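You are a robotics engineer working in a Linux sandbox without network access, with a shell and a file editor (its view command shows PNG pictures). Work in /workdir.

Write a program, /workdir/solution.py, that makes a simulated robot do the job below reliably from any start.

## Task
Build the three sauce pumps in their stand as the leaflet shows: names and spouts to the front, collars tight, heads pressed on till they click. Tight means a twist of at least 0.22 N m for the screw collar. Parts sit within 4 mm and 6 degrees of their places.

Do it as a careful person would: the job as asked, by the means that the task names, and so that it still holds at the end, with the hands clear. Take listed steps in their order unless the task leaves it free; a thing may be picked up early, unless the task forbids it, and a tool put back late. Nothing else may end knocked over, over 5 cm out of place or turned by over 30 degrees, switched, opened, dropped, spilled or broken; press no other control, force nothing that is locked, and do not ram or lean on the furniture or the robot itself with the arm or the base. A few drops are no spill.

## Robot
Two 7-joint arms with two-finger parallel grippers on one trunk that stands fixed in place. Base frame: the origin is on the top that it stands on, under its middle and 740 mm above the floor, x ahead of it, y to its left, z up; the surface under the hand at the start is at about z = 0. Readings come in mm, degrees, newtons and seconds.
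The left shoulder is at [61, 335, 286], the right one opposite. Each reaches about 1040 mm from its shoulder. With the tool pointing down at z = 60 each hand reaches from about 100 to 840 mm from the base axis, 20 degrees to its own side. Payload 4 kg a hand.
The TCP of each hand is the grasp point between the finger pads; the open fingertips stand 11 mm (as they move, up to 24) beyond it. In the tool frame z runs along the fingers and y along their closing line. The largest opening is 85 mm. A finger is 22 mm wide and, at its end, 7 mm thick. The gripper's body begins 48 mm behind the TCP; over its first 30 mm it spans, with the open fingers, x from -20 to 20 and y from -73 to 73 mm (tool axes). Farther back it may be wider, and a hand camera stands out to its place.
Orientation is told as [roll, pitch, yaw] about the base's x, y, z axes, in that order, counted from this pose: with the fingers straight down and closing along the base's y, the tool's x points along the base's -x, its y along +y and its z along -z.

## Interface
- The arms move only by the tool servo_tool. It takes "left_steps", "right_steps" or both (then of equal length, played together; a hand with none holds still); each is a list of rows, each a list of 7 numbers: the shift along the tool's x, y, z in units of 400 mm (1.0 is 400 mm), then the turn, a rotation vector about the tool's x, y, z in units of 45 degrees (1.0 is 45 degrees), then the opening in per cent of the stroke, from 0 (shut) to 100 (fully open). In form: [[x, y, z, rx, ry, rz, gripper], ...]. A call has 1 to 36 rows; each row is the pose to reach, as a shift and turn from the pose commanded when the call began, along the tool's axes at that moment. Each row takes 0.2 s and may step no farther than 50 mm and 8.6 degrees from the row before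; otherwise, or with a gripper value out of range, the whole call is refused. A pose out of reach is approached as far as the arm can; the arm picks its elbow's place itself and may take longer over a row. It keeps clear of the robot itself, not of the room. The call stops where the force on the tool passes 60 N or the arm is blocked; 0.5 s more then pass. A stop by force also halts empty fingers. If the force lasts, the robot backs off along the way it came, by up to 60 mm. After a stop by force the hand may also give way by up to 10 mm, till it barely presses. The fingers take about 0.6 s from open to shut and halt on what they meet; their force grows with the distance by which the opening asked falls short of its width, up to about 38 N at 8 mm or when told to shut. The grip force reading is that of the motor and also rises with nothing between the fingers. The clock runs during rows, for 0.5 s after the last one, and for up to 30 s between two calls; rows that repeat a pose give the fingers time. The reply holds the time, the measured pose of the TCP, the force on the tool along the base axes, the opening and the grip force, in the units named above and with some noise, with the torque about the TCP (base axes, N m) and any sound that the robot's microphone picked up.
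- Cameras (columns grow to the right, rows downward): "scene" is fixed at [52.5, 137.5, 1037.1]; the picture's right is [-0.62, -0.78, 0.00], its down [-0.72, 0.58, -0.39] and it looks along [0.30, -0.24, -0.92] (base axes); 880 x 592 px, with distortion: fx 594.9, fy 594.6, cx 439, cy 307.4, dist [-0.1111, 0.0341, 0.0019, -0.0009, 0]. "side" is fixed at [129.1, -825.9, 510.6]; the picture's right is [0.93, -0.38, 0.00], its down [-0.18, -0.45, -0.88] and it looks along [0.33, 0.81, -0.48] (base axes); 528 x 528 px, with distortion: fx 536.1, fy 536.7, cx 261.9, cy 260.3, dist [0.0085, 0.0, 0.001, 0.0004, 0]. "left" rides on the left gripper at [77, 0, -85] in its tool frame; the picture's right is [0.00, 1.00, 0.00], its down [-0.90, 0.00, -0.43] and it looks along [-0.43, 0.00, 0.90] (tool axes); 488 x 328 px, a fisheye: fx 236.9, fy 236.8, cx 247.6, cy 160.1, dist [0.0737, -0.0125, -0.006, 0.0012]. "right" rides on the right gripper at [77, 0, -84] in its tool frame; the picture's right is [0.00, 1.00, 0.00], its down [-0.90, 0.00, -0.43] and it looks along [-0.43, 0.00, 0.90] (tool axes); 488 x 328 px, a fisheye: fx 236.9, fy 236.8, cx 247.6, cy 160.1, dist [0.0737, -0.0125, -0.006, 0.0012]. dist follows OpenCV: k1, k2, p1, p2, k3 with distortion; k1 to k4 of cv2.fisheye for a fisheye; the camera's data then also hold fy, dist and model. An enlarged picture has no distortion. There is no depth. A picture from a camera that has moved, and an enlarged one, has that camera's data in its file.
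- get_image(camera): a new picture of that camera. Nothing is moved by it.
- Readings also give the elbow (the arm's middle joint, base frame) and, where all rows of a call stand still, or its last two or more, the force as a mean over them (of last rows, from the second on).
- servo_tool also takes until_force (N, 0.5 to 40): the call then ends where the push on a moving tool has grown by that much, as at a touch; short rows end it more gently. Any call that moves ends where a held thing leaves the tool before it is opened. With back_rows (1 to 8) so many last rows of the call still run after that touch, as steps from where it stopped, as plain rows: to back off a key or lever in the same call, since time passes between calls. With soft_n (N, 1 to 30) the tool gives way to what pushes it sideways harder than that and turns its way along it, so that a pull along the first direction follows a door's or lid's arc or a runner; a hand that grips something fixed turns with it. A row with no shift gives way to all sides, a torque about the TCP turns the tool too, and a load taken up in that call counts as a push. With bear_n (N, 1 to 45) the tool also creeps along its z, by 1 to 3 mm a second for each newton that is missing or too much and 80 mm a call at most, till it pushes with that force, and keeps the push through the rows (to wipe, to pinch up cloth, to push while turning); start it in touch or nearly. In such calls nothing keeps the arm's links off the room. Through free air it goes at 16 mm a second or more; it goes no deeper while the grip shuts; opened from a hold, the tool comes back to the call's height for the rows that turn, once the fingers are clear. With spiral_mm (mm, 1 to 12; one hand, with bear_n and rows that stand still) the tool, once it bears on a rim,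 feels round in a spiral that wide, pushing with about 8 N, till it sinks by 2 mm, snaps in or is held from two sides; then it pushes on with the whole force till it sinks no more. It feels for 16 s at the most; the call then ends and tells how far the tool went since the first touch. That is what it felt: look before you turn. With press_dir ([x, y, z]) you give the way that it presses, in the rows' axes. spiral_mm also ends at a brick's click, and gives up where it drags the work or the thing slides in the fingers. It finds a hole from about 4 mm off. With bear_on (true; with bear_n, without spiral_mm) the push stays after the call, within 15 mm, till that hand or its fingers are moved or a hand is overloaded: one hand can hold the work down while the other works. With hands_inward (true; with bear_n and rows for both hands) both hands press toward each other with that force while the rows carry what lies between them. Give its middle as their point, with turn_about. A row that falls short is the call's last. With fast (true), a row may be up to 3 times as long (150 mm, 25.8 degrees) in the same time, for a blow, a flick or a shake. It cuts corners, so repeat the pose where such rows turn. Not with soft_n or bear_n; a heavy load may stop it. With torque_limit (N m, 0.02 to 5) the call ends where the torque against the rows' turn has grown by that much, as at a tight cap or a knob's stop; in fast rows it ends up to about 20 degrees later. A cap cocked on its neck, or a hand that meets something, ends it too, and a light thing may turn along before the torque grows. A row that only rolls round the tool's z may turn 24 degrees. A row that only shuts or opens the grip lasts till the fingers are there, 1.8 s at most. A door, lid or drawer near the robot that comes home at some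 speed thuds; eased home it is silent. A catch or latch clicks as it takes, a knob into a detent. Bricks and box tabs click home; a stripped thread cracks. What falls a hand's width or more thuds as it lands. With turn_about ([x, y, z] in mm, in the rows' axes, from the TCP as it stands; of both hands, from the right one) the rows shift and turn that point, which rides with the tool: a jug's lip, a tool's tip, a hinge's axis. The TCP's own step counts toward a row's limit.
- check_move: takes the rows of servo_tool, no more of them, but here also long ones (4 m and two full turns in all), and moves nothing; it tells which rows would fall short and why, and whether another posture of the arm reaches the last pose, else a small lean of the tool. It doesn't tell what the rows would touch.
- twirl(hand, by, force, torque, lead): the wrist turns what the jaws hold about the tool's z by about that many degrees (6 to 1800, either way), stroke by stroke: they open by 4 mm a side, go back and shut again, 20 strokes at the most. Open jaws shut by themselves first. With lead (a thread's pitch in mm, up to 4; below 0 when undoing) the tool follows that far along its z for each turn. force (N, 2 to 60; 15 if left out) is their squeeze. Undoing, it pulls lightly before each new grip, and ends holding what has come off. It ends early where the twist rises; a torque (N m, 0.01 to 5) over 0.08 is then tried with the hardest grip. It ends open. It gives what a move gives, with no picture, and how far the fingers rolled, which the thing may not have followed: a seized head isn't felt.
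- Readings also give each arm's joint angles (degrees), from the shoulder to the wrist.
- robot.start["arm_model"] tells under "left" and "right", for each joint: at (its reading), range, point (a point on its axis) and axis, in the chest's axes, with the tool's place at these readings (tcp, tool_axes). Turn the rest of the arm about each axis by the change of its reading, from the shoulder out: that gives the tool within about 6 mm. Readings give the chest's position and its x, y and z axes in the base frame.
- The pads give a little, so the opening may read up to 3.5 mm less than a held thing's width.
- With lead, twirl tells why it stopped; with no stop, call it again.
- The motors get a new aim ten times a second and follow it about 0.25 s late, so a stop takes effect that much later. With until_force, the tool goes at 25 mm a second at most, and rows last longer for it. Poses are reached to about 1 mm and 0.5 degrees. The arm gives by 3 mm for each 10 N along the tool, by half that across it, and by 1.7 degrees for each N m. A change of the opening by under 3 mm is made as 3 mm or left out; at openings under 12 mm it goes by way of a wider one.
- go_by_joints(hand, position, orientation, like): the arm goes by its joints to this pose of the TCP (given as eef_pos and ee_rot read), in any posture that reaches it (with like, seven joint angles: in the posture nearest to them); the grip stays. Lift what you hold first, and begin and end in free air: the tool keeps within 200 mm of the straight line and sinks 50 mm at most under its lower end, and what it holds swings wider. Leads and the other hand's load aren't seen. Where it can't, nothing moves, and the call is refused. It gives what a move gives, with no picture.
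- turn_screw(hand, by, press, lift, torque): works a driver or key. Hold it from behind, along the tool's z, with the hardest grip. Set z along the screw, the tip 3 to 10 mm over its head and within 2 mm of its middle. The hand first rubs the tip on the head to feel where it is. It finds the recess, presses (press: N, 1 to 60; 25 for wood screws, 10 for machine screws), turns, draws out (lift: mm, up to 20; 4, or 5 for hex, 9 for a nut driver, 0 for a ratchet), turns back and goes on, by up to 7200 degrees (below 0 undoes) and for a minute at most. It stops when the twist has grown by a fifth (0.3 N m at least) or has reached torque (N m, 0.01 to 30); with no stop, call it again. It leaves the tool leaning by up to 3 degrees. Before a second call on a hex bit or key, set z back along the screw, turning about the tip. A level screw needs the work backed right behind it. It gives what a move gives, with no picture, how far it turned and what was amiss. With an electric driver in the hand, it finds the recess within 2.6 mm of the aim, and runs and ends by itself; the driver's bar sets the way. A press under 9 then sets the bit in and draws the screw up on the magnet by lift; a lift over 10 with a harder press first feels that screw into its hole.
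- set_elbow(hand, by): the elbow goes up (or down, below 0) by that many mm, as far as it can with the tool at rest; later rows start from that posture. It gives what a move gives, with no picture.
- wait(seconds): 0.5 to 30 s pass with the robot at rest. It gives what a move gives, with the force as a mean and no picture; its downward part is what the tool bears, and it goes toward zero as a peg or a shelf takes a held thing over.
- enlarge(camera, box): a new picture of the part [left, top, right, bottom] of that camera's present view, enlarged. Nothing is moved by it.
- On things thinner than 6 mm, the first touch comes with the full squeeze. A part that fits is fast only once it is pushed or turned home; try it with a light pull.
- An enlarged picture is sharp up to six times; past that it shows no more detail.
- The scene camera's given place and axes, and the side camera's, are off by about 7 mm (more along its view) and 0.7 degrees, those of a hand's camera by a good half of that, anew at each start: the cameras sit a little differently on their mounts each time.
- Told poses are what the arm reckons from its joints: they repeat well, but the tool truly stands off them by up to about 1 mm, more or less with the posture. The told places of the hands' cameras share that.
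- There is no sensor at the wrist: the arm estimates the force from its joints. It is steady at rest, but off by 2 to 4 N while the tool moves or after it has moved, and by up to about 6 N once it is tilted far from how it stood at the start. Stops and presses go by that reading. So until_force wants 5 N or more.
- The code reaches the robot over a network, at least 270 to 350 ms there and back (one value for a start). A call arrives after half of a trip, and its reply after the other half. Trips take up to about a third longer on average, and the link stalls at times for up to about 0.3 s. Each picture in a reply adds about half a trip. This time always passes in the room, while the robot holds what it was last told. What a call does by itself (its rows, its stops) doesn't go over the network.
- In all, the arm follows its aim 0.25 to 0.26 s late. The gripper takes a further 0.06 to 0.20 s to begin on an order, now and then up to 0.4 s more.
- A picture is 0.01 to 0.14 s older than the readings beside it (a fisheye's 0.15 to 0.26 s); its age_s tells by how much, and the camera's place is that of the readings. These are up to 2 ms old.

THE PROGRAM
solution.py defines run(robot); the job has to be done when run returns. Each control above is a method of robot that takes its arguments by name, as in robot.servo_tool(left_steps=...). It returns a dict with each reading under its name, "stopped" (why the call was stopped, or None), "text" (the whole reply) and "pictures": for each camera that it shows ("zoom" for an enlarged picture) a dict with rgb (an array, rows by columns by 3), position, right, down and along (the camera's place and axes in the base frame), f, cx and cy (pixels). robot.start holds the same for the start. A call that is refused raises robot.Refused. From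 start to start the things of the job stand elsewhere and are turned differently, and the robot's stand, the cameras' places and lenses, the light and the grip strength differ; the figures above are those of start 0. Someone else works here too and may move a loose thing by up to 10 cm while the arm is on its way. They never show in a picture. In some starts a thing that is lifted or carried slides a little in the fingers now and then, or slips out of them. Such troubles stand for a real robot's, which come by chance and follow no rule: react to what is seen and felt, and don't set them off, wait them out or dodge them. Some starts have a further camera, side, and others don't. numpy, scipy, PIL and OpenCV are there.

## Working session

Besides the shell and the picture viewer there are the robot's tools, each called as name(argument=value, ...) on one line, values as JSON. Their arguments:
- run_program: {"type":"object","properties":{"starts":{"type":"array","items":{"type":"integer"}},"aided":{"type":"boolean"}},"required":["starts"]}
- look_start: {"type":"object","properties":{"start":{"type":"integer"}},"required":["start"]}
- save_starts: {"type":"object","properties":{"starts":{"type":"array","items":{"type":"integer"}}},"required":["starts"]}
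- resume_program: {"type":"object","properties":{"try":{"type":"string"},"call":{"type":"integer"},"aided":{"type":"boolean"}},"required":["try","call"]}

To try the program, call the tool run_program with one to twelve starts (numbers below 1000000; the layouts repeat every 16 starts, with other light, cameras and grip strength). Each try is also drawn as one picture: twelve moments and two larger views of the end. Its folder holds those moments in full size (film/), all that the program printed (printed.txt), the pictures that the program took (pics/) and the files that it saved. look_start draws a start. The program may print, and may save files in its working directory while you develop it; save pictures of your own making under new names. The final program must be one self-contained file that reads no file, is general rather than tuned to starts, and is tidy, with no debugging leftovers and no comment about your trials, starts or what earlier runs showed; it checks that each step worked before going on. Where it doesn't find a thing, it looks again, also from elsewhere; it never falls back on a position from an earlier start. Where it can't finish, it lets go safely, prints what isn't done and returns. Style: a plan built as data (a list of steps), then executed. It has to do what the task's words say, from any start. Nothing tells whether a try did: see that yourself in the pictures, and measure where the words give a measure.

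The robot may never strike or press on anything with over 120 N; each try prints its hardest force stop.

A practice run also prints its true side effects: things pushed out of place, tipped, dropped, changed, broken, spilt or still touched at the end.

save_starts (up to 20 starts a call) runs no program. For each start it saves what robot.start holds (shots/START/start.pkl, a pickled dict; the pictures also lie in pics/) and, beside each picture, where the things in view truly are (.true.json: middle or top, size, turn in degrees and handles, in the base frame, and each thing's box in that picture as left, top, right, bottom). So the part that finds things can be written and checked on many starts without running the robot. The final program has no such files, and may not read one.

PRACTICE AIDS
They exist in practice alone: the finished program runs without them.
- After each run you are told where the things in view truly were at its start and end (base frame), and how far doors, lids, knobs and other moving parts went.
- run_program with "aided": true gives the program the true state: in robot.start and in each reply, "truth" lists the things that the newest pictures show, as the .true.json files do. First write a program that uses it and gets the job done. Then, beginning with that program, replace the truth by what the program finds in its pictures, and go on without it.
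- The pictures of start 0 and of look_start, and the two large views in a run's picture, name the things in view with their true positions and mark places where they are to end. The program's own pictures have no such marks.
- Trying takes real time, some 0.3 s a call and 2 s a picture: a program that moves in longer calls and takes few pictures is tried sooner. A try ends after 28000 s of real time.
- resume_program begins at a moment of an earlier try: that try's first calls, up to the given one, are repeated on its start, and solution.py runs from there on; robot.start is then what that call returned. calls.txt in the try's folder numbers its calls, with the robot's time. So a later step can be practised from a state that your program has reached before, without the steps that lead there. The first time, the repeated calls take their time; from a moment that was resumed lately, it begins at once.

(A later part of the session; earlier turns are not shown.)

```bash
cd /workdir; cat dev/src/h_job.py
```

```text
# ------------------------------------------------------------------------------- the plan

@dataclass(frozen=True)
class Step:
    """One part of the leaflet: what it is, where it goes in the stand, and how it's made fast."""
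    kind: str
    name: str
    pump: str
    place: tuple
    fastening: str = ""

    def __str__(self):
        return f"{self.pump} {self.kind}"


PUMPS = (("steak", -PITCH), ("chili", 0.0), ("mustard", PITCH))
LAYERS = (("crock", ""), ("barrel", ""), ("collar", "screw"), ("plunger", "push"), ("head", "push"))
PLAN = [*(Step(kind, sauce if kind == "crock" else kind, sauce, (POCKET_X, y, HOLDS[kind].seat), fastening)
          for kind, fastening in LAYERS for sauce, y in PUMPS),
        Step("pan", "pan", "drip", (RECESS_X, 0.0, RECESS_FLOOR))]

# How each kind of part can lie on the table, and how a head is let go so that it tips over toward its foot.
RESTS = {"crock": (frame(), frame(z=28, pitch=90)),
         "barrel": (frame(), frame(z=3.9, pitch=78.2)),
         "collar": (frame(), frame(z=17, pitch=180), frame(z=23.6, pitch=90)),
         "plunger": (frame(), frame(z=6, pitch=90)),
         "head": (frame(), frame(z=13, roll=90) @ frame(yaw=-9), frame(z=13, roll=-90) @ frame(yaw=9),
                  frame(z=21, pitch=3.5, roll=180)),
         "pan": (frame(),)}
TIPPED = {"head": (*(frame(z=19.5, roll=roll) @ frame(z=-13.8) for roll in both_ways(35, 125)),
                   *(frame(z=13, roll=90 * sign) @ frame(yaw=60 * sign) for sign in (1, -1)))}

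# How a part can shift between the pads: degrees of freedom, slides, swings, and by how much its fit must be better.
SLIPS = (((1, 2, 5), (0,), (0,), 0),
         ((0, 1, 2, 5), (0, -4, 4, -8, 8), (0,), 0.12),
         ((0, 1, 2, 4), (0, -6, 6), (0, -13, 13), 0.2))

GUIDES = {"barrel": "crock", "collar": "barrel", "plunger": "barrel", "head": "plunger"}
TIGHT_TORQUE, THREAD_PITCH = 0.3, 3.0
ASIDE, HEIGHT, ANGLE = 3.8, 2.8, 5.0  # how far a part may be from its seat
ATTEMPTS, SEEN, FAINTLY_SEEN = 8, 0.4, 0.32
PARKING = {"left": 42, "right": -45}
SURVEY = {"left": (-50, -20, 10), "right": (-75, -45, -15, 15, 45, 75)}
ORBIT = ((55, 150, 100), (100, 200, 130), (150, 150, -10), (-150, 220, 30), (-100, 150, 110), (-55, 220, 40))


# ------------------------------------------------------------------------------ the bench

class Bench:
    """The arms and what is known of the table: finding things and getting about."""

    def __init__(self, robot):
        self.arms = [Arm(robot, side) for side in ("left", "right")]
        self.kit, self.worktop = [], np.empty((0, 3))

    @property
    def stand(self):
        return self.kit[0]

    def room(self, *without):
        away = [*without, *(arm.load for arm in self.arms)]
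        return Room([part for part in self.kit if part not in away], self.worktop)

    def nearest_arm(self, spot):
        """The arm that has a spot most nearly in the middle of its reach, and the spot's bearing from it."""
        arm = min(self.arms, key=lambda arm: abs(norm(spot - SHOULDER[arm.side][:2]) - 420))
        return arm, polar(arm.side, frame(*spot) @ DOWN)[0]

    def park(self, arm):
        goal = around(arm.side, PARKING[arm.side], 420, 320)
        if norm((arm.pose - goal)[:3, 3]) > 20:
            arm.travel(goal, self.room())

    def go(self, arm, goal):
        for other in self.arms:
            if other is not arm:
                self.park(other)
        arm.travel(goal, self.room())

    def vantages(self, arm, poses):
        """Those of some tool poses that are clear and easy to take, with their costs; earlier ones cost less."""
        room, body = self.room(), arm.body
        costs = [strain(arm.side, pose, body, room) + 4 * rank if room.gap(moved(pose, body)) >= 8 else np.inf
                 for rank, pose in enumerate(poses)]
        return [(cost, arm, pose) for cost, pose in zip(costs, poses) if cost < 65]

    def take(self, vantages):
        """Goes to the best of some vantages that can be reached; returns the arm that did, if any."""
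        for _, arm, pose in sorted(vantages, key=lambda vantage: vantage[0])[:3]:
            with suppress(Blocked):
                self.go(arm, pose)
                return arm
        return None

    def peek(self, arm, tool, height):
        """Goes over a tool pose, set back so that the camera looks straight at what lies under it."""
        room = self.room()
        poses = [raised(tool, height) @ frame(height * max(-tool[2, 0], 0) - back) for back in (60, 45, 25, 0)]
        poses = [raised(pose, max(room.lift(moved(pose, arm.body)), 0)) for pose in poses]
        if not self.take(self.vantages(arm, poses)):
            self.go(arm, poses[-1])

    def confront(self, arm, pose):
        """Goes where the camera looks at a thing from its front; tells whether it got there."""
        poses = [pose @ frame(yaw=skew) @ frame(out, 0, height, 180) @ DOWN
                 for out, height in ((70, 110), (30, 120), (60, 180), (-5, 140)) for skew in (0, 30, -30)]
        return self.take(self.vantages(arm, poses)) is not None

    def scan(self, radius=420):
        """Views of the whole table from high above."""
        views = []
        for arm in self.arms:
            for bearing in SURVEY[arm.side]:
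                with suppress(Blocked):
                    self.go(arm, around(arm.side, bearing, radius, 320))
                    views += [arm.picture([30, 0, 260, 230]), arm.picture([228, 0, 458, 230])]
        return views

    def orbit(self, arm, centre):
        """Views of one spot from all round it."""
        bearing, views = polar(arm.side, frame(*centre) @ DOWN)[0], []
        for turn, height, back in ORBIT:
            poses = [frame(*centre, height + extra, bearing + turn) @ frame(-back) @ DOWN for extra in (0, 40, 80)]
            if self.take(self.vantages(arm, poses)):
                views += [arm.look(moved(frame(*centre), rod(radius, 0, 20).cloud(30))) for radius in (150, 55)]
        return views

    def survey(self):
        """Finds the kit, and on the way how each camera sits on its hand."""
        for arm in self.arms:
            arm.straighten()
        for radius in (420, 340, 500):
            scanned = self.scan(radius)
            stand = find_stand(scanned)
            if stand.score > 0.22:
                break
        else:
            raise Setback("the stand is nowhere to be seen")
        self.kit, views = [stand, find_leaflet(stand, scanned)], []
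        for arm in sorted(self.arms, key=lambda arm: norm(SHOULDER[arm.side] - stand.pose[:3, 3])):
            spoke = stand.pose[:2, 3] - [20, 0] - SHOULDER[arm.side][:2]
            centre = SHOULDER[arm.side][:2] + spoke * min(1, 540 / norm(spoke))
            close = self.orbit(arm, centre)
            marks = sorted((part for part in self.kit if part.kind not in ("leaflet", "plunger")),
                           key=lambda part: norm(part.pose[:2, 3] - centre))
            calibrate(arm.mount, marks[:3], close)
            views += close + [view for view in scanned if view.mount is arm.mount]
            self.kit = find_kit(stand, views)
            fit([part for part in self.kit if part.kind not in ("leaflet", "plunger")],
                [view for view in views if view.mount is arm.mount], self.kit[1:2], (2, 1.5, 1), mount=arm.mount)
            fit(self.kit[:1] + self.kit[2:], views, self.kit[1:2], (2, 1.5, 1))
        self.worktop = np.vstack([part.cloud(100) for part in self.kit])

    def refit(self, part, views, spread=3.0, doubt=0.11):
        """Corrects a part's pose from close views; tells whether they show it. A tilt must fit better by doubt."""
        found = best_fit(part, views, self.kit, [start for pose in look_alikes(part) for start in near(pose, spread)])
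        if part.kind in ROUND:
            found = best_fit(part, views, self.kit, [found.pose, *all_near(part.pose, 3.6)], reaches=(1.5, 1, 1))
        if len(views) > 1:
            overlap = lambda copy: sum(copy.share_in(other) for other in self.kit if other is not part)
            fits_in = lambda copy: overlap(copy) < 2 * overlap(part) + 0.2
            higher = best_fit(part, views, self.kit, [raised(found.pose, z) for z in (0, 4, -4)], fits_in,
                              freedom=UPRIGHT)
            askew = best_fit(part, views, self.kit, tilted(found.pose), fits_in,
                             freedom=FREE, reaches=(6, 4, 2.5, 1.5, 1, 1))
            found = max((found, 0), (higher, 0.05), (askew, doubt), key=lambda pair: pair[0].score - pair[1])[0]
        seen = found.score > (FAINTLY_SEEN if is_faint(part) else SEEN)
        if seen:
            part.pose, part.score = found.pose, found.score
        return seen

    def lose(self, part, reason):
        part.score, part.misses = 0, (*part.misses, part.pose)
        raise Setback(reason)

    def seek(self, part, *places):
        """Finds a lost part, which may also be at one of some places."""
        last, doubtful = part.pose, (*places, *part.misses)
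        for finds in self.sightings(part, places):
            finds.sort(key=lambda found: 0.25 * sum(norm((found.pose - pose)[:3, 3]) < 8 for pose in doubtful)
                       - found.score)
            for found in finds[:4]:
                part.pose = found.pose
                views = self.close_views(part)
                self.refit(part, views, 5)
                rolled = find_rolled(part, views, self.kit, self.room(part))
                if rolled.score > max(part.score, SEEN) + 0.05:
                    part.pose, part.score = rolled.pose, rolled.score
                if part.score:
                    return
            part.pose = last
        raise Setback("it is nowhere to be seen")

    def sightings(self, part, places):
        """What may be a lost part: first round its last place, then on the stand, then on the whole table."""
        known, room = [other for other in self.kit if other is not part], self.room(part)
        rests = RESTS[part.kind] + (frame(z=RACKED),) * (part.kind == "plunger")

        def lying(centre, half, rests):
            sweep = Sweep(views, centre, half, STOCK[part.kind].cell)
            return [found for found in find(part.kind, sweep, known, rests) if found.name == part.name]

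        views = self.overview(part.pose[:2, 3])
        yield [*find_at(part, views, known, [part.pose, *places]), *lying(part.pose[:2, 3], 170, rests),
               *find_fallen(part, views, known, room)]
        views += self.overview(self.stand.pose[:2, 3])
        ledges = [raised(rest, level) for level in LEDGES for rest in RESTS[part.kind]]
        yield [found for found in lying(self.stand.pose[:2, 3], 160, ledges) if abs(room.fall(found.cloud(3))) < 9]
        views += self.scan(460)
        yield lying(self.stand.pose[:2, 3], 540, rests)

    def close_views(self, part):
        """Views of a part from two sides."""
        middle, views = part.cloud(100).mean(0), []
        arm, bearing = self.nearest_arm(middle[:2])
        for turns in ((50, 20, -60), (130, 160, 90)):
            poses = [frame(*middle, bearing + turn) @ frame(-45, 0, height) @ DOWN
                     for height in (100, 150, 220) for turn in turns]
            if self.take(self.vantages(arm, poses)):
                views.append(arm.look(part.cloud(100)))
        return views

    def neighbours(self, part, reach):
        """The other parts that lie loose on the table within some reach of a part."""
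        return [other for other in self.kit
                if other is not part and other.kind in HOLDS and other.cloud(8)[:, 2].min() < 3.5
                and norm(other.cloud(8)[:, None, :2] - part.cloud(8)[:, :2], axis=2).min() < reach]

    def take_stock(self, part):
        """Looks whether the parts round one still lie as they did; tells whether any was found elsewhere."""
        strays = [other for other in self.neighbours(part, 130) if not self.refit(other, self.close_views(other), 5)]
        for other in strays:
            other.score = 0
            with suppress(Setback):
                self.seek(other)
        return any(other.score for other in strays)

    def seek_stand(self):
        """Finds the stand anew, and with it what has been built in it."""
        views = self.overview(self.stand.pose[:2, 3])
        built = [part for part in self.kit[1:] if part.kind in HOLDS and part.pose[2, 3] > 4
                 and norm((part.pose - self.stand.pose)[:2, 3]) < 110]
        starts = [self.stand.pose, find_stand(views, self.stand.pose[:2, 3], 280).pose]
        found = best_fit(self.stand, views, [], starts, reaches=(6, 4, 2, 1.5, 1))
        for part in [*built, self.stand]:
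            part.pose = found.pose @ inv(self.stand.pose) @ part.pose
        self.stand.score = found.score

    def overview(self, spot):
        """Views of a spot and its surroundings from three sides."""
        arm, bearing = self.nearest_arm(spot)
        radius, arm.opening, views = norm(spot - SHOULDER[arm.side][:2]), STROKE, []
        for turn in (50, 130, -90):
            poses = [around(arm.side, bearing, reach, height, turn) for height in (230, 320)
                     for reach in (np.clip(radius, 300, 620), np.clip(radius, 350, 500))]
            if self.take(self.vantages(arm, poses)):
                views += [arm.picture([40, 0, 280, 240]), arm.picture([208, 0, 448, 240])]
        return views

    def find_name(self, crock):
        """Looks at a crock's faces and turns its frame so that x points out of the one with the name."""
        arms = sorted(self.arms, key=lambda arm: abs(norm(crock.pose[:2, 3] - SHOULDER[arm.side][:2]) - 430))
        strokes = np.full(4, np.nan)
        for arm in arms:
            arm.opening = STROKE
            faces = {quarter: crock.pose @ frame(yaw=90 * quarter) for quarter in np.flatnonzero(np.isnan(strokes))}
            for quarter in sorted(faces, key=lambda q: polar(arm.side, faces[q] @ frame(70, 0, 100, 180) @ DOWN)[5]):
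                if self.confront(arm, faces[quarter]):
                    view = arm.look(crock.cloud(100))
                    if not self.refit(crock, [view]):
                        self.lose(crock, "it is not where it was")
                    strokes[quarter] = lettering(crock.pose @ frame(yaw=90 * quarter), view, self.kit)
            seen = np.sort(strokes[~np.isnan(strokes)])
            if len(seen) > 1 and seen[-1] > max(2 * seen[-2], 0.13):
                crock.pose = crock.pose @ frame(yaw=90 * np.nanargmax(strokes))
                return True
        return False


# -------------------------------------------------------------------------------- the job

@dataclass(frozen=True, eq=False)
class Way:
    """A way to carry a part: with which arm, gripped how, and to which pose."""
    cost: float
    arm: Arm
    width: float
    opening: float
    grasp: np.ndarray
    goal: np.ndarray


class Job(Bench):
    """Carries out the plan."""

    def __init__(self, robot):
        super().__init__(robot)
< truncated lines 300-406 >
...pose=place).cloud(8) * [1, 1, 0] + [0, 0, 2]) >= 8:
                    places.append(place)
        return places

    def carry(self, part, way):
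        self.pick(part, way)
        self.put_down(way.arm, way.goal)

    def make_room(self):
        """Moves the heads that the growing pumps would hem in to open table, while that is easy."""
        poses, later = {part: part.pose for part in self.kit}, {}
        for step in PLAN:
            part = self.part_for(step)
            if step.kind == "head" and part.score:
                later[part] = self.outlook(part, part.pose, lambda part: alike("head", self.seat(step)))
            part.pose = self.seat(step)
        for part in self.kit:
            part.pose = poses.get(part, self.stand.pose)
        for part in later:
            if later[part] > 15 + self.outlook(part, part.pose, self.upright_places):
                self.persist("moving a head aside", self.move_aside, part)

    def upright_places(self, part):
        return self.free_places(part, [frame()])

    def move_aside(self, part):
        self.let_go()
        if part.score == 0:
            self.seek(part)
        self.carry(part, self.handy_way(part, self.upright_places))

    def stand_up(self, part):
        """Sets a part that has fallen over on its foot again."""
        if lean_of(part.pose) > 8:
            self.carry(part, self.handy_way(part, self.upright_places))

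    def handy_way(self, part, goals_of):
        """The best way to one of a part's goals; if there is none, it is freed or laid down anew till there is."""
        for _ in range(6):
            way = self.passable(part, self.ways(part, goals_of(part)))
            if way:
                return way
            tipped = [pose for pose in TIPPED.get(part.kind, ()) if lean_of(pose) < lean_of(part.pose) - 30]
            places = self.free_places(part, [*RESTS[part.kind], *tipped])
            ways = self.ways(part, places, *(hold for kind, hold in MAKESHIFTS if kind == part.kind))
            distinct = {id(way.goal): way for way in reversed(ways)}.values()
            ways = sorted(distinct, key=lambda way: way.cost + self.outlook(part, way.goal, goals_of))
            way = self.passable(part, ways)
            if way:
                self.carry(part, way)
            elif not (self.take_stock(part) or self.clear_round(part)):
                self.nudge(part)
            if part.score == 0:
                self.seek(part)
        raise Setback("it does not come to lie handily")

    def clear_round(self, part):
        """Carries off a part that crowds this one; tells whether there was one."""
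        for other in self.neighbours(part, 25):
            way = self.passable(other, self.ways(other, self.free_places(other, RESTS[other.kind])))
            if way:
                self.carry(other, way)
                return True
        return False

    def nudge(self, part):
        """Slides a part that no hand can grip toward open table, with the shut fingertips."""
        before, after, part.score = self.room(), self.room(part), 0
        options = [(cost, arm, start, end) for arm in self.arms
                   for cost, start, end in pushes(arm.side, part, before, after) if cost < np.inf]
        if not options:
            raise Setback("no hand can take it as it lies")
        _, arm, start, end = min(options, key=lambda option: option[0])
        arm.open(0)
        self.go(arm, raised(start, 45))
        arm.align(start, 20)
        if arm.lower(start) < 2.5:
            arm.line(end, 5, until_force=10)
            part.pose = frame(*(arm.pose - start)[:2, 3]) @ part.pose
        arm.shift([0, 0, 50])
        arm.opening = STROKE

    def outlook(self, part, pose, goals_of):
        """The cost of carrying a part to one of its goals from another pose."""
        here, part.pose = part.pose, pose
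        ways = self.ways(part, goals_of(part))
        part.pose = here
        return ways[0].cost if ways else 1000 + 5 * lean_of(pose)

    def pick(self, part, way):
        arm, grasp, before = way.arm, way.grasp, part.pose
        self.tried.append((arm, part.pose @ grasp))
        arm.opening = way.opening
        self.peek(arm, part.pose @ grasp, 60)
        views = [arm.look(part.cloud(100))]
        seen = self.refit(part, views, 5)
        if seen:
            arm.travel(raised(part.pose @ grasp, 45), self.room(part))
            views.append(arm.look(part.cloud(100)))
        if not (seen and self.refit(part, views)):
            self.tried.pop()
            self.lose(part, "it is not where it was")
        if norm(motion_of(inv(before) @ part.pose)) > 9:
            self.tried.pop()
            raise Setback("it lies otherwise than it seemed")
        tool, part.tone = part.pose @ grasp, tint(part, views, self.kit)
        arm.align(tool, 16)
        if arm.lower(tool) < 2.5:
            arm.open(0)
            if max(way.width - 3.5, 1) < arm.width < way.width + 3.5:
                error = (inv(tool) @ arm.pose)[:3, 3]
                arm.load, arm.grasp = part, grasp @ frame(error[0], 0, error[2])
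                part.pose = arm.pose @ inv(arm.grasp)
                return self.draw_out(arm)
            arm.open(way.opening)
        arm.shift([0, 0, 50])
        self.take_stock(part)
        raise Setback("the fingers did not close on it")

    # Setting down

    def set_in(self, step, arm, turn):
        hold, guide = HOLDS[step.kind], self.guide(step)
        tool = lambda back=0.0: self.seat(step) @ frame(back) @ turn @ arm.grasp
        left = lambda: (arm.pose - tool())[2, 3]
        for trial in range(3):
            self.peek(arm, tool(hold.run_up), hold.entry + 20)
            view = arm.look(guide.cloud(100))
            if not self.refit(guide, [view], 2) and view.shows(guide.cloud(6), [arm.load]).mean() > 0.2:
                self.stand.score = 0
                raise Setback(f"the {guide.kind} is not where it was")
            arm.travel(raised(tool(hold.run_up), hold.entry + 24), self.room())
            self.mend_grasp(arm, 0.4 if trial else 1)
            arm.align(tool(), hold.entry + 2)
            arm.lower(tool(), 3)
            if step.fastening == "push" and left() < hold.entry + 3:
                self.start_push(step, arm, tool())
            elif left() > hold.snag and not self.mend_grasp(arm):
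                arm.feel_round()
            if left() < hold.loose:
                return self.release(arm, raised(self.seat(step) @ turn, max(left(), 0)))
            print(f"{step}: it stops {left():.0f} mm over its seat")
            arm.shift([0, 0, hold.entry + 20 - left()])
            self.draw_out(arm)
        raise Setback("it does not go in")

    def draw_out(self, arm):
        """Takes a held pan that lies under the spouts out to the front, where it can be lifted."""
        hold, points = HOLDS[arm.load.kind], moved(inv(self.stand.pose @ frame(RECESS_X)), arm.load.cloud(100))
        if hold.run_up and (np.abs(points.mean(0)[:2]) < (45, 230)).all():
            arm.shift([0, 0, max(hold.seat + hold.entry + 16 - points[:, 2].min(), 0)])
            arm.shift(self.stand.pose[:3, 0] * max(hold.run_up - 18 - points[:, 0].min(), 0))

    def start_push(self, step, arm, tool):
        """Presses a held part in. If it gives no way to a light push, it may stand on the rim."""
        left, clicked = arm.press(tool, 24)
        if not clicked and left > HOLDS[step.kind].perch:
            arm.feel_round()
        if not clicked and left > 1.5:
            clicked = arm.press(tool, 45)[1]
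        if clicked:
            self.fast.add(step)

    def mend_grasp(self, arm, caution=1.0):
        """Looks whether the load has sunk, slid or swung between the pads, and allows for that."""
        part, closing = arm.load, arm.pose[:3, 1]
        pads = frame(*moved(arm.pose, np.array([0, 0, fingertip(arm.width) - 8])),
                     yaw=np.degrees(np.arctan2(-closing[0], closing[1])))
        corners = part.cloud(100)
        view = arm.look(np.vstack([corners, corners - [0, 0, SLIDE]]))
        best, deepest = replace(part, score=-1), int(corners[:, 2].max() - pads[2, 3]) + 10
        for freedom, slides, swings, doubt in SLIPS:
            starts = [pads @ frame(slide, 0, -sink, pitch=swing) @ inv(pads) @ part.pose
                      for sink, slide, swing in itertools.product(range(0, deepest, 3), slides, swings)]
            found = best_fit(part, [view], [], starts, freedom=freedom, axes=pads, reaches=(3, 2, 1.5, 1, 1),
                             allowed=lambda copy: (copy.cloud(100) - corners).mean(0)[2] < 6)
            best = max(best, replace(found, score=found.score - doubt), key=lambda copy: copy.score)
        slid = norm(best.cloud(100) - corners, axis=1).max() > caution * HOLDS[part.kind].blur
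        if slid:
            part.pose, arm.grasp = best.pose, inv(best.pose) @ arm.pose
        return slid

    def put_down(self, arm, goal):
        self.go(arm, raised(goal @ arm.grasp, SLIDE + 14))
        self.mend_grasp(arm)
        arm.align(goal @ arm.grasp, 6)
        arm.lower(goal @ arm.grasp, 2)
        part = arm.load
        self.release(arm, goal)
        if abs(arm.pose[2, 1]) > 0.5:
            arm.line(arm.pose @ frame(z=-25))
        if abs(arm.pose[2, 1]) > 0.5 or (part.kind in TIPPED and lean_of(goal) > 8):
            part.score = 0
        arm.shift([0, 0, 45])

    def release(self, arm, resting):
        arm.load.pose, arm.load = resting, None
        arm.open(arm.width + 9)

    def let_go(self):
        """Sets what a hand still holds down on the table."""
        for arm in (arm for arm in self.arms if arm.load is not None):
            room, hand = self.room(), cloud_of(gripper(round(arm.width + 8)), 10)
            places = sorted(self.free_places(arm.load, RESTS[arm.load.kind]), key=lambda goal: (
                strain(arm.side, goal @ arm.grasp, hand, room) + lean_of(goal)
                + arm.distance(goal @ arm.grasp) / 20))
            for goal in places[:12:3]:
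                with suppress(Blocked):
                    self.put_down(arm, goal)
                    break
            else:
                raise Setback("there is no way to put it down")

    # Making fast

    def upright_tool(self, step, height, opening, turns=ALL_ROUND):
        """An arm and its tool pose straight over a step's seat, as near as may be to how it stands."""
        room, hand, ways = self.room(self.parts[step]), cloud_of(gripper(round(opening)), 10), []
        for arm, turn in itertools.product(self.arms, turns):
            tool = self.seat(step) @ frame(z=height, yaw=turn) @ DOWN
            change = motion_of(inv(arm.pose) @ tool)
            ways.append((strain(arm.side, tool, hand, room, 30) + norm(change[:3]) / 20 + norm(change[3:]) / 10,
                         arm, tool))
        cost, arm, tool = min(ways, key=lambda way: way[0])
        if cost == np.inf:
            raise Setback("no hand can get at it")
        return arm, tool

    def screw(self, step):
        hold, collar = HOLDS["collar"], self.parts[step]
        arm, tool = self.upright_tool(step, hold.lowest + fingertip(hold.width), hold.width + 12)
        tool = raised(tool, np.clip(self.misfit(step)[1], 0, hold.perch))
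        arm.opening = hold.width + 12
        if arm.distance(tool) > 12:
            self.go(arm, raised(tool, 40))
        arm.line(tool, 5, until_force=8)
        arm.line(tool)
        for _ in range(3):
            stopped = arm.call("twirl", hand=arm.side, by=900, force=20, torque=TIGHT_TORQUE, lead=THREAD_PITCH)
            arm.opening = arm.width
            if stopped:
                break
        collar.pose = self.seat(step)
        if "torque" not in (stopped or ""):
            raise Setback(f"it does not come tight: {stopped}")

    def push(self, step):
        """Presses a part home with the shut fingertips."""
        hold = HOLDS[step.kind]
        arm, tool = self.upright_tool(step, hold.height + fingertip(0), 0)
        self.go(arm, raised(tool, hold.perch + 18))
        arm.open(0)
        arm.align(tool, hold.perch + 4)
        arm.lower(tool, 3)
        left = arm.press(tool, 50)[0]
        arm.shift([0, 0, 25])
        arm.opening = STROKE / 2
        self.parts[step].pose[2, 3] = step.place[2] + max(left, 0)
        if left > 2:
            raise Setback(f"it stays {left:.0f} mm from home")

    def true_up(self, step):
        """Grips a head as it sits on its pump, and turns it till it is upright with its spout to the front."""
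        hold, head, seat = HOLDS["head"], self.parts[step], self.seat(step)
        height, opening, askew = hold.lowest + fingertip(hold.width), hold.width + 12, yaw_of(inv(seat) @ head.pose)
        arm, tool = self.upright_tool(step, height, opening, (askew, askew + 180))
        grasp, arm.opening = inv(seat @ frame(yaw=askew)) @ tool, opening
        self.go(arm, raised(head.pose @ grasp, 30))
        arm.align(head.pose @ grasp, 4)
        arm.lower(head.pose @ grasp)
        arm.open(0)
        head.pose = frame(*head.pose[:3, 3], yaw_of(seat))
        arm.line(head.pose @ grasp)
        arm.open(opening)

    # Checking

    def measure(self, step):
        """Looks at a part from two places; returns its misfit. The pan's height shows only from the front."""
        part = self.parts[step]
        arm, tool = self.upright_tool(step, max(HOLDS[step.kind].height, 150 * (step.kind == "pan")) + 40, 60)
        if step.kind != "pan" or not self.confront(arm, self.seat(step)):
            self.go(arm, tool)
        views = [arm.look(part.cloud(100))]
        self.peek(arm, tool, 20)
        views.append(arm.look(part.cloud(100)))
        seen = self.refit(part, views, doubt=0) if step.kind == "head" else self.refit(part, views)
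        if not seen or (step.kind == "pan" and tint(part, views)[0] > STOCK["pan"].light[1]):
            self.lose(part, "it is not seen in its place")
        return self.misfit(step)

    def check(self, step):
        aside, height, angle = self.measure(step)
        for _ in range(2):
            if step.kind == "head" and self.is_in(step) and height < HEIGHT and angle > 3:
                self.true_up(step)
                aside, height, angle = self.measure(step)
        if height > HEIGHT:
            self.fast.discard(step)
        if aside > ASIDE or abs(height) > HEIGHT or angle > ANGLE:
            raise Setback(f"it sits {aside:.0f} mm aside, {height:.0f} mm high and {angle:.0f} degrees off")

    def withdraw(self):
        self.let_go()
        for arm in self.arms:
            self.park(arm)


def run(robot):
    job, todo = Job(robot), list(PLAN)
    if job.persist("finding the kit", job.survey):
        job.make_room()
        while todo and job.persist(todo[0], job.attempt, todo[0]):
            todo.pop(0)
    job.persist("clearing the hands", job.withdraw)
    print("Not done: " + ", ".join(map(str, todo)) if todo else "All three pumps are built.")
```

```bash
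cd /workdir; sed -n 296,410p dev/src/h_job.py; cat dev/x7.py dev/log.py
```

```text
    """Carries out the plan."""

    def __init__(self, robot):
        super().__init__(robot)
        self.parts, self.named, self.fast, self.tried = {}, set(), set(), []

    def persist(self, title, action, *arguments):
        """Does something, with fresh attempts after setbacks; tells whether it is done."""
        self.tried = []
        for _ in range(ATTEMPTS):
            try:
                action(*arguments)
                return True
            except Setback as setback:
                print(f"{title}: {setback}")
        return False

    def attempt(self, step):
        part = self.part_for(step)
        self.let_go()
        if self.stand.score == 0:
            self.seek_stand()
        if part.score == 0:
            self.seek(part, raised(self.seat(step), HOLDS[part.kind].perch))
            self.named.discard(part)
            self.fast.discard(step)
        if part.kind == "crock" and part not in self.named:
            self.stand_up(part)
            if not self.find_name(part):
                self.move_aside(part)
                raise Setback("its name can't be made out where it stood")
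            self.named.add(part)
        if step not in self.fast and not self.is_in(step):
            way = self.handy_way(part, lambda part: alike(part.kind, self.seat(step)))
            self.pick(part, way)
            self.set_in(step, way.arm, inv(self.seat(step)) @ way.goal)
        if step.fastening and step not in self.fast:
            getattr(self, step.fastening)(step)
            self.fast.add(step)
        self.check(step)

    def part_for(self, step):
        if step not in self.parts:
            spare = [part for part in self.kit if part.name == step.name and part not in self.parts.values()]
            if not spare:
                spare = [Part(step.kind, self.stand.pose.copy(), name=step.name)]
                self.kit += spare
            self.parts[step] = min(spare, key=lambda part: norm((part.pose - self.stand.pose)[:2, 3]))
        return self.parts[step]

    def guide(self, step):
        """The part that takes this step's part."""
        return next((part for other, part in self.parts.items()
                     if (other.pump, other.kind) == (step.pump, GUIDES.get(step.kind))), self.stand)

    def seat(self, step):
        """Where a step's part belongs: in the stand, on the axis of the part that takes it."""
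        pose, guide = self.stand.pose @ frame(*step.place), self.guide(step)
        if guide is not self.stand:
            pose[:2, 3] = moved(guide.pose, np.array([0, 0, max(solid.z1 for solid in guide.solids)]))[:2]
        return pose

    def misfit(self, step):
        """How far a step's part is from its seat: sideways, in height, and by angle."""
        seats = alike(step.kind, self.seat(step)) + alike(step.kind, self.stand.pose @ frame(*step.place))
        error = min((motion_of(inv(seat) @ self.parts[step].pose) for seat in seats), key=norm)
        return norm(error[:2]), error[2], norm(error[3:6 if SYMMETRY[step.kind] else 5])

    def is_in(self, step):
        aside, height, angle = self.misfit(step)
        straight = lean_of(self.parts[step].pose) < 10 if step.kind == "head" else angle < ANGLE
        return aside < ASIDE and height < HOLDS[step.kind].perch + HEIGHT and straight

    # Picking up

    def ways(self, part, goals, *makeshifts):
        """The ways to carry a part to one of some goals, the best first."""
        room, ways = self.room(part), []
        for arm, hold in itertools.product(self.arms, (HOLDS[part.kind], *makeshifts)):
            idle = norm((arm.pose - self.stand.pose)[:2, 3]) / 100
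            for cost, opening, grasp, goal in transfers(arm.side, part, hold, goals, room):
                again = sum(other is arm and np.trace((part.pose @ grasp)[:3, :3].T @ tool[:3, :3]) > 2.6
                            for other, tool in self.tried)
                ways.append(Way(cost + idle + 25 * again, arm, hold.width, opening, grasp, goal))
        return sorted(ways, key=lambda way: way.cost)

    def passable(self, part, ways):
        """The first of some ways on which the arm has room to carry the part, if there is one."""
        room = self.room(part)
        for way in ways[:30]:
            body = np.vstack([cloud_of(gripper(round(way.width)), 12),
                              moved(inv(way.grasp), cloud_of(part.solids, 12))])
            goal = raised(way.goal @ way.grasp, HOLDS[part.kind].entry + 24)
            if route(way.arm.side, part.pose @ way.grasp, goal, room, body, SLIDE, 0, CARRYING_STEP):
                return way
        return None

    def free_places(self, part, rests):
        """Poses for a part on open table, within easy reach of an arm."""
        room, places = self.room(part), []
        spots = np.array(list(itertools.product(range(180, 520, 20), range(-760, 400, 20))), float)
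        reach = np.array([np.abs(norm(spots - SHOULDER[arm.side][:2], axis=1) - 420) for arm in self.arms])
        merit = (np.minimum(room.space(spots), 130) - 0.25 * reach.min(0)
                 - 0.05 * norm(spots - part.pose[:2, 3], axis=1))
        for _ in range(3):
            spot = spots[np.argmax(merit)]
            merit[norm(spots - spot, axis=1) < 80] = -np.inf
            for rest, yaw in itertools.product(rests, range(0, 360, 30)):
                middle = replace(part, pose=rest).cloud(100).mean(0)
                place = frame(*spot, yaw=yaw) @ frame(*-middle[:2]) @ rest
                if room.gap(replace(part, pose=place).cloud(8) * [1, 1, 0] + [0, 0, 2]) >= 8:
                    places.append(place)
        return places

    def carry(self, part, way):
RNG=np.random.default_rng()
def cycle(job,part,n):
    S=job.stand.pose
    def goals(part):
        out=[]
        for _ in range(12):
            spot=S@frame(RNG.uniform(15,70),RNG.uniform(-120,120),RNG.uniform(90,135))
            out+=[spot@frame(yaw=y) for y in (range(0,360,45) if part.kind in ROUND else (RNG.uniform(-100,100),))]
            if job.ways(part,out): break
        return out
    if part.score==0: job.seek(part)
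    way=job.passable(part,job.ways(part,goals(part)))
    if not way: raise Setback('no test way')
    job.pick(part,way); arm=way.arm; job.go(arm,way.goal@arm.grasp)
    step=frame(*(S[:3,:3]@[RNG.uniform(-12,0),RNG.uniform(-20,20),0]))@arm.pose
    arm.load=None; arm.opening=arm.width+4; arm.follow([arm.pose,step]); arm.shift([0,0,30])
    part.pose=way.goal; part.score=0
    print('TEST DROP',n,part.kind,'at',(inv(S)@part.pose)[:3,3].round())
def rescue(job,part):
    job.let_go()
    if part.score==0: job.seek(part)
    L=inv(job.stand.pose)@part.pose; log('  lies at',moved(inv(job.stand.pose),part.cloud(3).mean(0)),'x',L[:3,0].round(2),'z',L[:3,2].round(2))
    if job.room(part).gap(part.cloud(8)*[1,1,0]+[0,0,2])>=14 and abs(part.cloud(3)[:,2].min())<4: return log('  open table')
    job.carry(part,job.handy_way(part,job.upright_places))
    job.refit(part,job.close_views(part))
def _run(robot):
    job=Job(robot); job.persist('kit',job.survey)
    for s in PLAN[:3]: job.persist(s,job.attempt,s)
    globals()['ATTEMPTS']=3
    parts={k:[p for p in job.kit if p.kind==k] for k in ('head','plunger','collar','barrel')}
    for n,k in enumerate(('plunger','head','collar','head','plunger','barrel','head','plunger')):
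        if not parts[k]: continue
        part=parts[k].pop()
        if job.persist('drop %d'%n,cycle,job,part,n):
            print('  RESCUE',n,k,job.persist('rescue %d'%n,rescue,job,part))
    job.persist('end',job.withdraw)


# ---- DEV LOGGING
import pickle, time, builtins, traceback
LOG=open('log.txt','w'); T0=time.time()
def log(*a): builtins.print(*a,file=LOG,flush=True)
def print(*a): builtins.print(*a); log('!!',*a)
np.set_printoptions(precision=1,suppress=True,linewidth=200)
TRUTH=[[]]; OUT=[]; STACK=[]; NC=[0]
KN={'pump stand':'stand','pump barrel':'barrel','pump plunger':'plunger','screw collar':'collar','pump head':'head','drip pan':'pan'}
def tr(part):
    c=[t for t in TRUTH[0] or [] if KN.get(t['name'],'crock')==part.kind]
    if not c: return ''
    mid=moved(part.pose,np.array({'head':[24,0,10.5]}.get(part.kind,[0,0,part.cloud(100)[:,2].max()*0+max(s.z1 for s in part.solids)/2])))
    t=min(c,key=lambda t:norm(np.array(t['centre'])-mid))
    return ' | true-est %s dyaw %.0f tilt %s z %s'%(np.array(t['centre'])-mid,wrap(t['yaw']-90-yaw_of(part.pose)),t['tilt'],t['foot_top_z'])
def pp(p): return '%s %s yaw %.1f lean %.1f sc %.2f'%(p.name,p.pose[:3,3],yaw_of(p.pose),lean_of(p.pose),p.score)+tr(p)
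_call=Arm.call
def call(s,control,**k):
    NC[0]+=1
    r=_call(s,control,**k); rows=k.get(s.side+'_steps')
    log('   #%d'%NC[0],s.side[0],'/'.join(STACK[-2:]),control[:5],len(rows) if rows else '',{a:b for a,b in k.items() if 'steps' not in a and a!='hand'} or '','t %.0f'%s.readings['t'],s.reading('eef_pos'),s.reading('ee_rot'),'F',s.reading('contact_force'),'w',s.width,'q',s.reading('joint angles').round().astype(int),(r or '')[:150])
    ex=[l for l in s.readings['text'].split('\n') if not l.startswith(('left_','right_','t:','chest','truth','stopped in')) and 'joints allow' not in l and not l.endswith('as the arm can: row 1')]
    if ex: log('        ',str(ex)[:400])
    return r
Arm.call=call
def picture(s,box):
    NC[0]+=1
    r=s.robot.enlarge(camera=s.side,box=[int(v) for v in box]); p=r['pictures']['zoom']; TRUTH[0]=r.get('truth')
    q=dict(p); q['rgb']=cv2.imencode('.jpg',p['rgb'],[1,97,cv2.IMWRITE_JPEG_SAMPLING_FACTOR,cv2.IMWRITE_JPEG_SAMPLING_FACTOR_444])[1]
    OUT.append(dict(n=NC[0],tag='/'.join(STACK),side=s.side,pic=q,tool=s.pose,width=s.width,truth=r.get('truth'),mount=s.mount.copy(),kit=[(p.kind,p.name,p.pose.copy()) for p in JOB[0].kit]))
    log('   #%d'%NC[0],'picture',len(OUT)-1,'f %.0f'%p['f'])
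    return View(p,s.mount,s.pose,s.width)
Arm.picture=picture
JOB=[None]
_si=Setback.__init__
def si(s,*a): _si(s,*a); log('  setback',*a)
Setback.__init__=si
def wrapm(cls,name,after=None):
    f=getattr(cls,name)
    def g(s,*a,**k):
        STACK.append(name)
        if cls is not Arm: JOB[0]=s
        try: r=f(s,*a,**k)
        finally: STACK.pop()
        if after: after(s,r,*a)
        return r
    setattr(cls,name,g)
def a_survey(s,r):
    TRUTH[0]=s.arms[0].robot.start.get('truth')
    for a in s.arms: log('mount',a.side,motion_of(a.mount).round(2).tolist())
    for p in s.kit: log('kit',pp(p))
wrapm(Bench,'survey',a_survey)
wrapm(Bench,'refit',lambda s,r,p,v,*a:log('  refit',(STACK or [''])[-1],len(v),r,pp(p)))
wrapm(Bench,'seek',lambda s,r,p,*a:log('  seek',pp(p)))
wrapm(Bench,'find_name',lambda s,r,p:log('  named',r,pp(p)))
_fr=find_rolled
def find_rolled(*a):
    r=_fr(*a); log('  rolled',pp(r)); return r
_let=lettering
def lettering(*a):
    r=_let(*a); log('  strokes %.3f'%r); return r
wrapm(Job,'handy_way',lambda s,r,p,g:log('  way',r.arm.side,'cost %.0f lean %.0f turn %.0f'%(r.cost,180-lean_of(r.grasp),yaw_of(r.grasp@DOWN))))
wrapm(Job,'check',lambda s,r,st:log('  misfit',np.array(s.misfit(st))))
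for n in ('orbit','scan','peek','overview','park','close_views','take_stock'): wrapm(Bench,n)
for n in ('pick','set_in','put_down','screw','push','true_up','nudge','clear_round'): wrapm(Job,n)
wrapm(Job,'mend_grasp',lambda s,r,a,*k:log('  inhand',r,pp(a.load)))
for n in ('align','straighten'): wrapm(Arm,n)
for n in ('lower','press'): wrapm(Arm,n,lambda s,r,*a:log('  ->',r))
_perf=Job.persist
def perf(s,title,*a):
    log('==== STEP',title,'real %.0f'%(time.time()-T0)); return _perf(s,title,*a)
Job.persist=perf
_run=_first=run
def run(robot):
    try: _run(robot)
    except Exception: print(traceback.format_exc())
    import resource; log('end real %.0f cpu %.0f mem %d'%(time.time()-T0,time.process_time(),resource.getrusage(0).ru_maxrss//1024))
    pickle.dump(dict(views=OUT,truth=robot.start.get('truth')),open('data.pkl','wb'))
```

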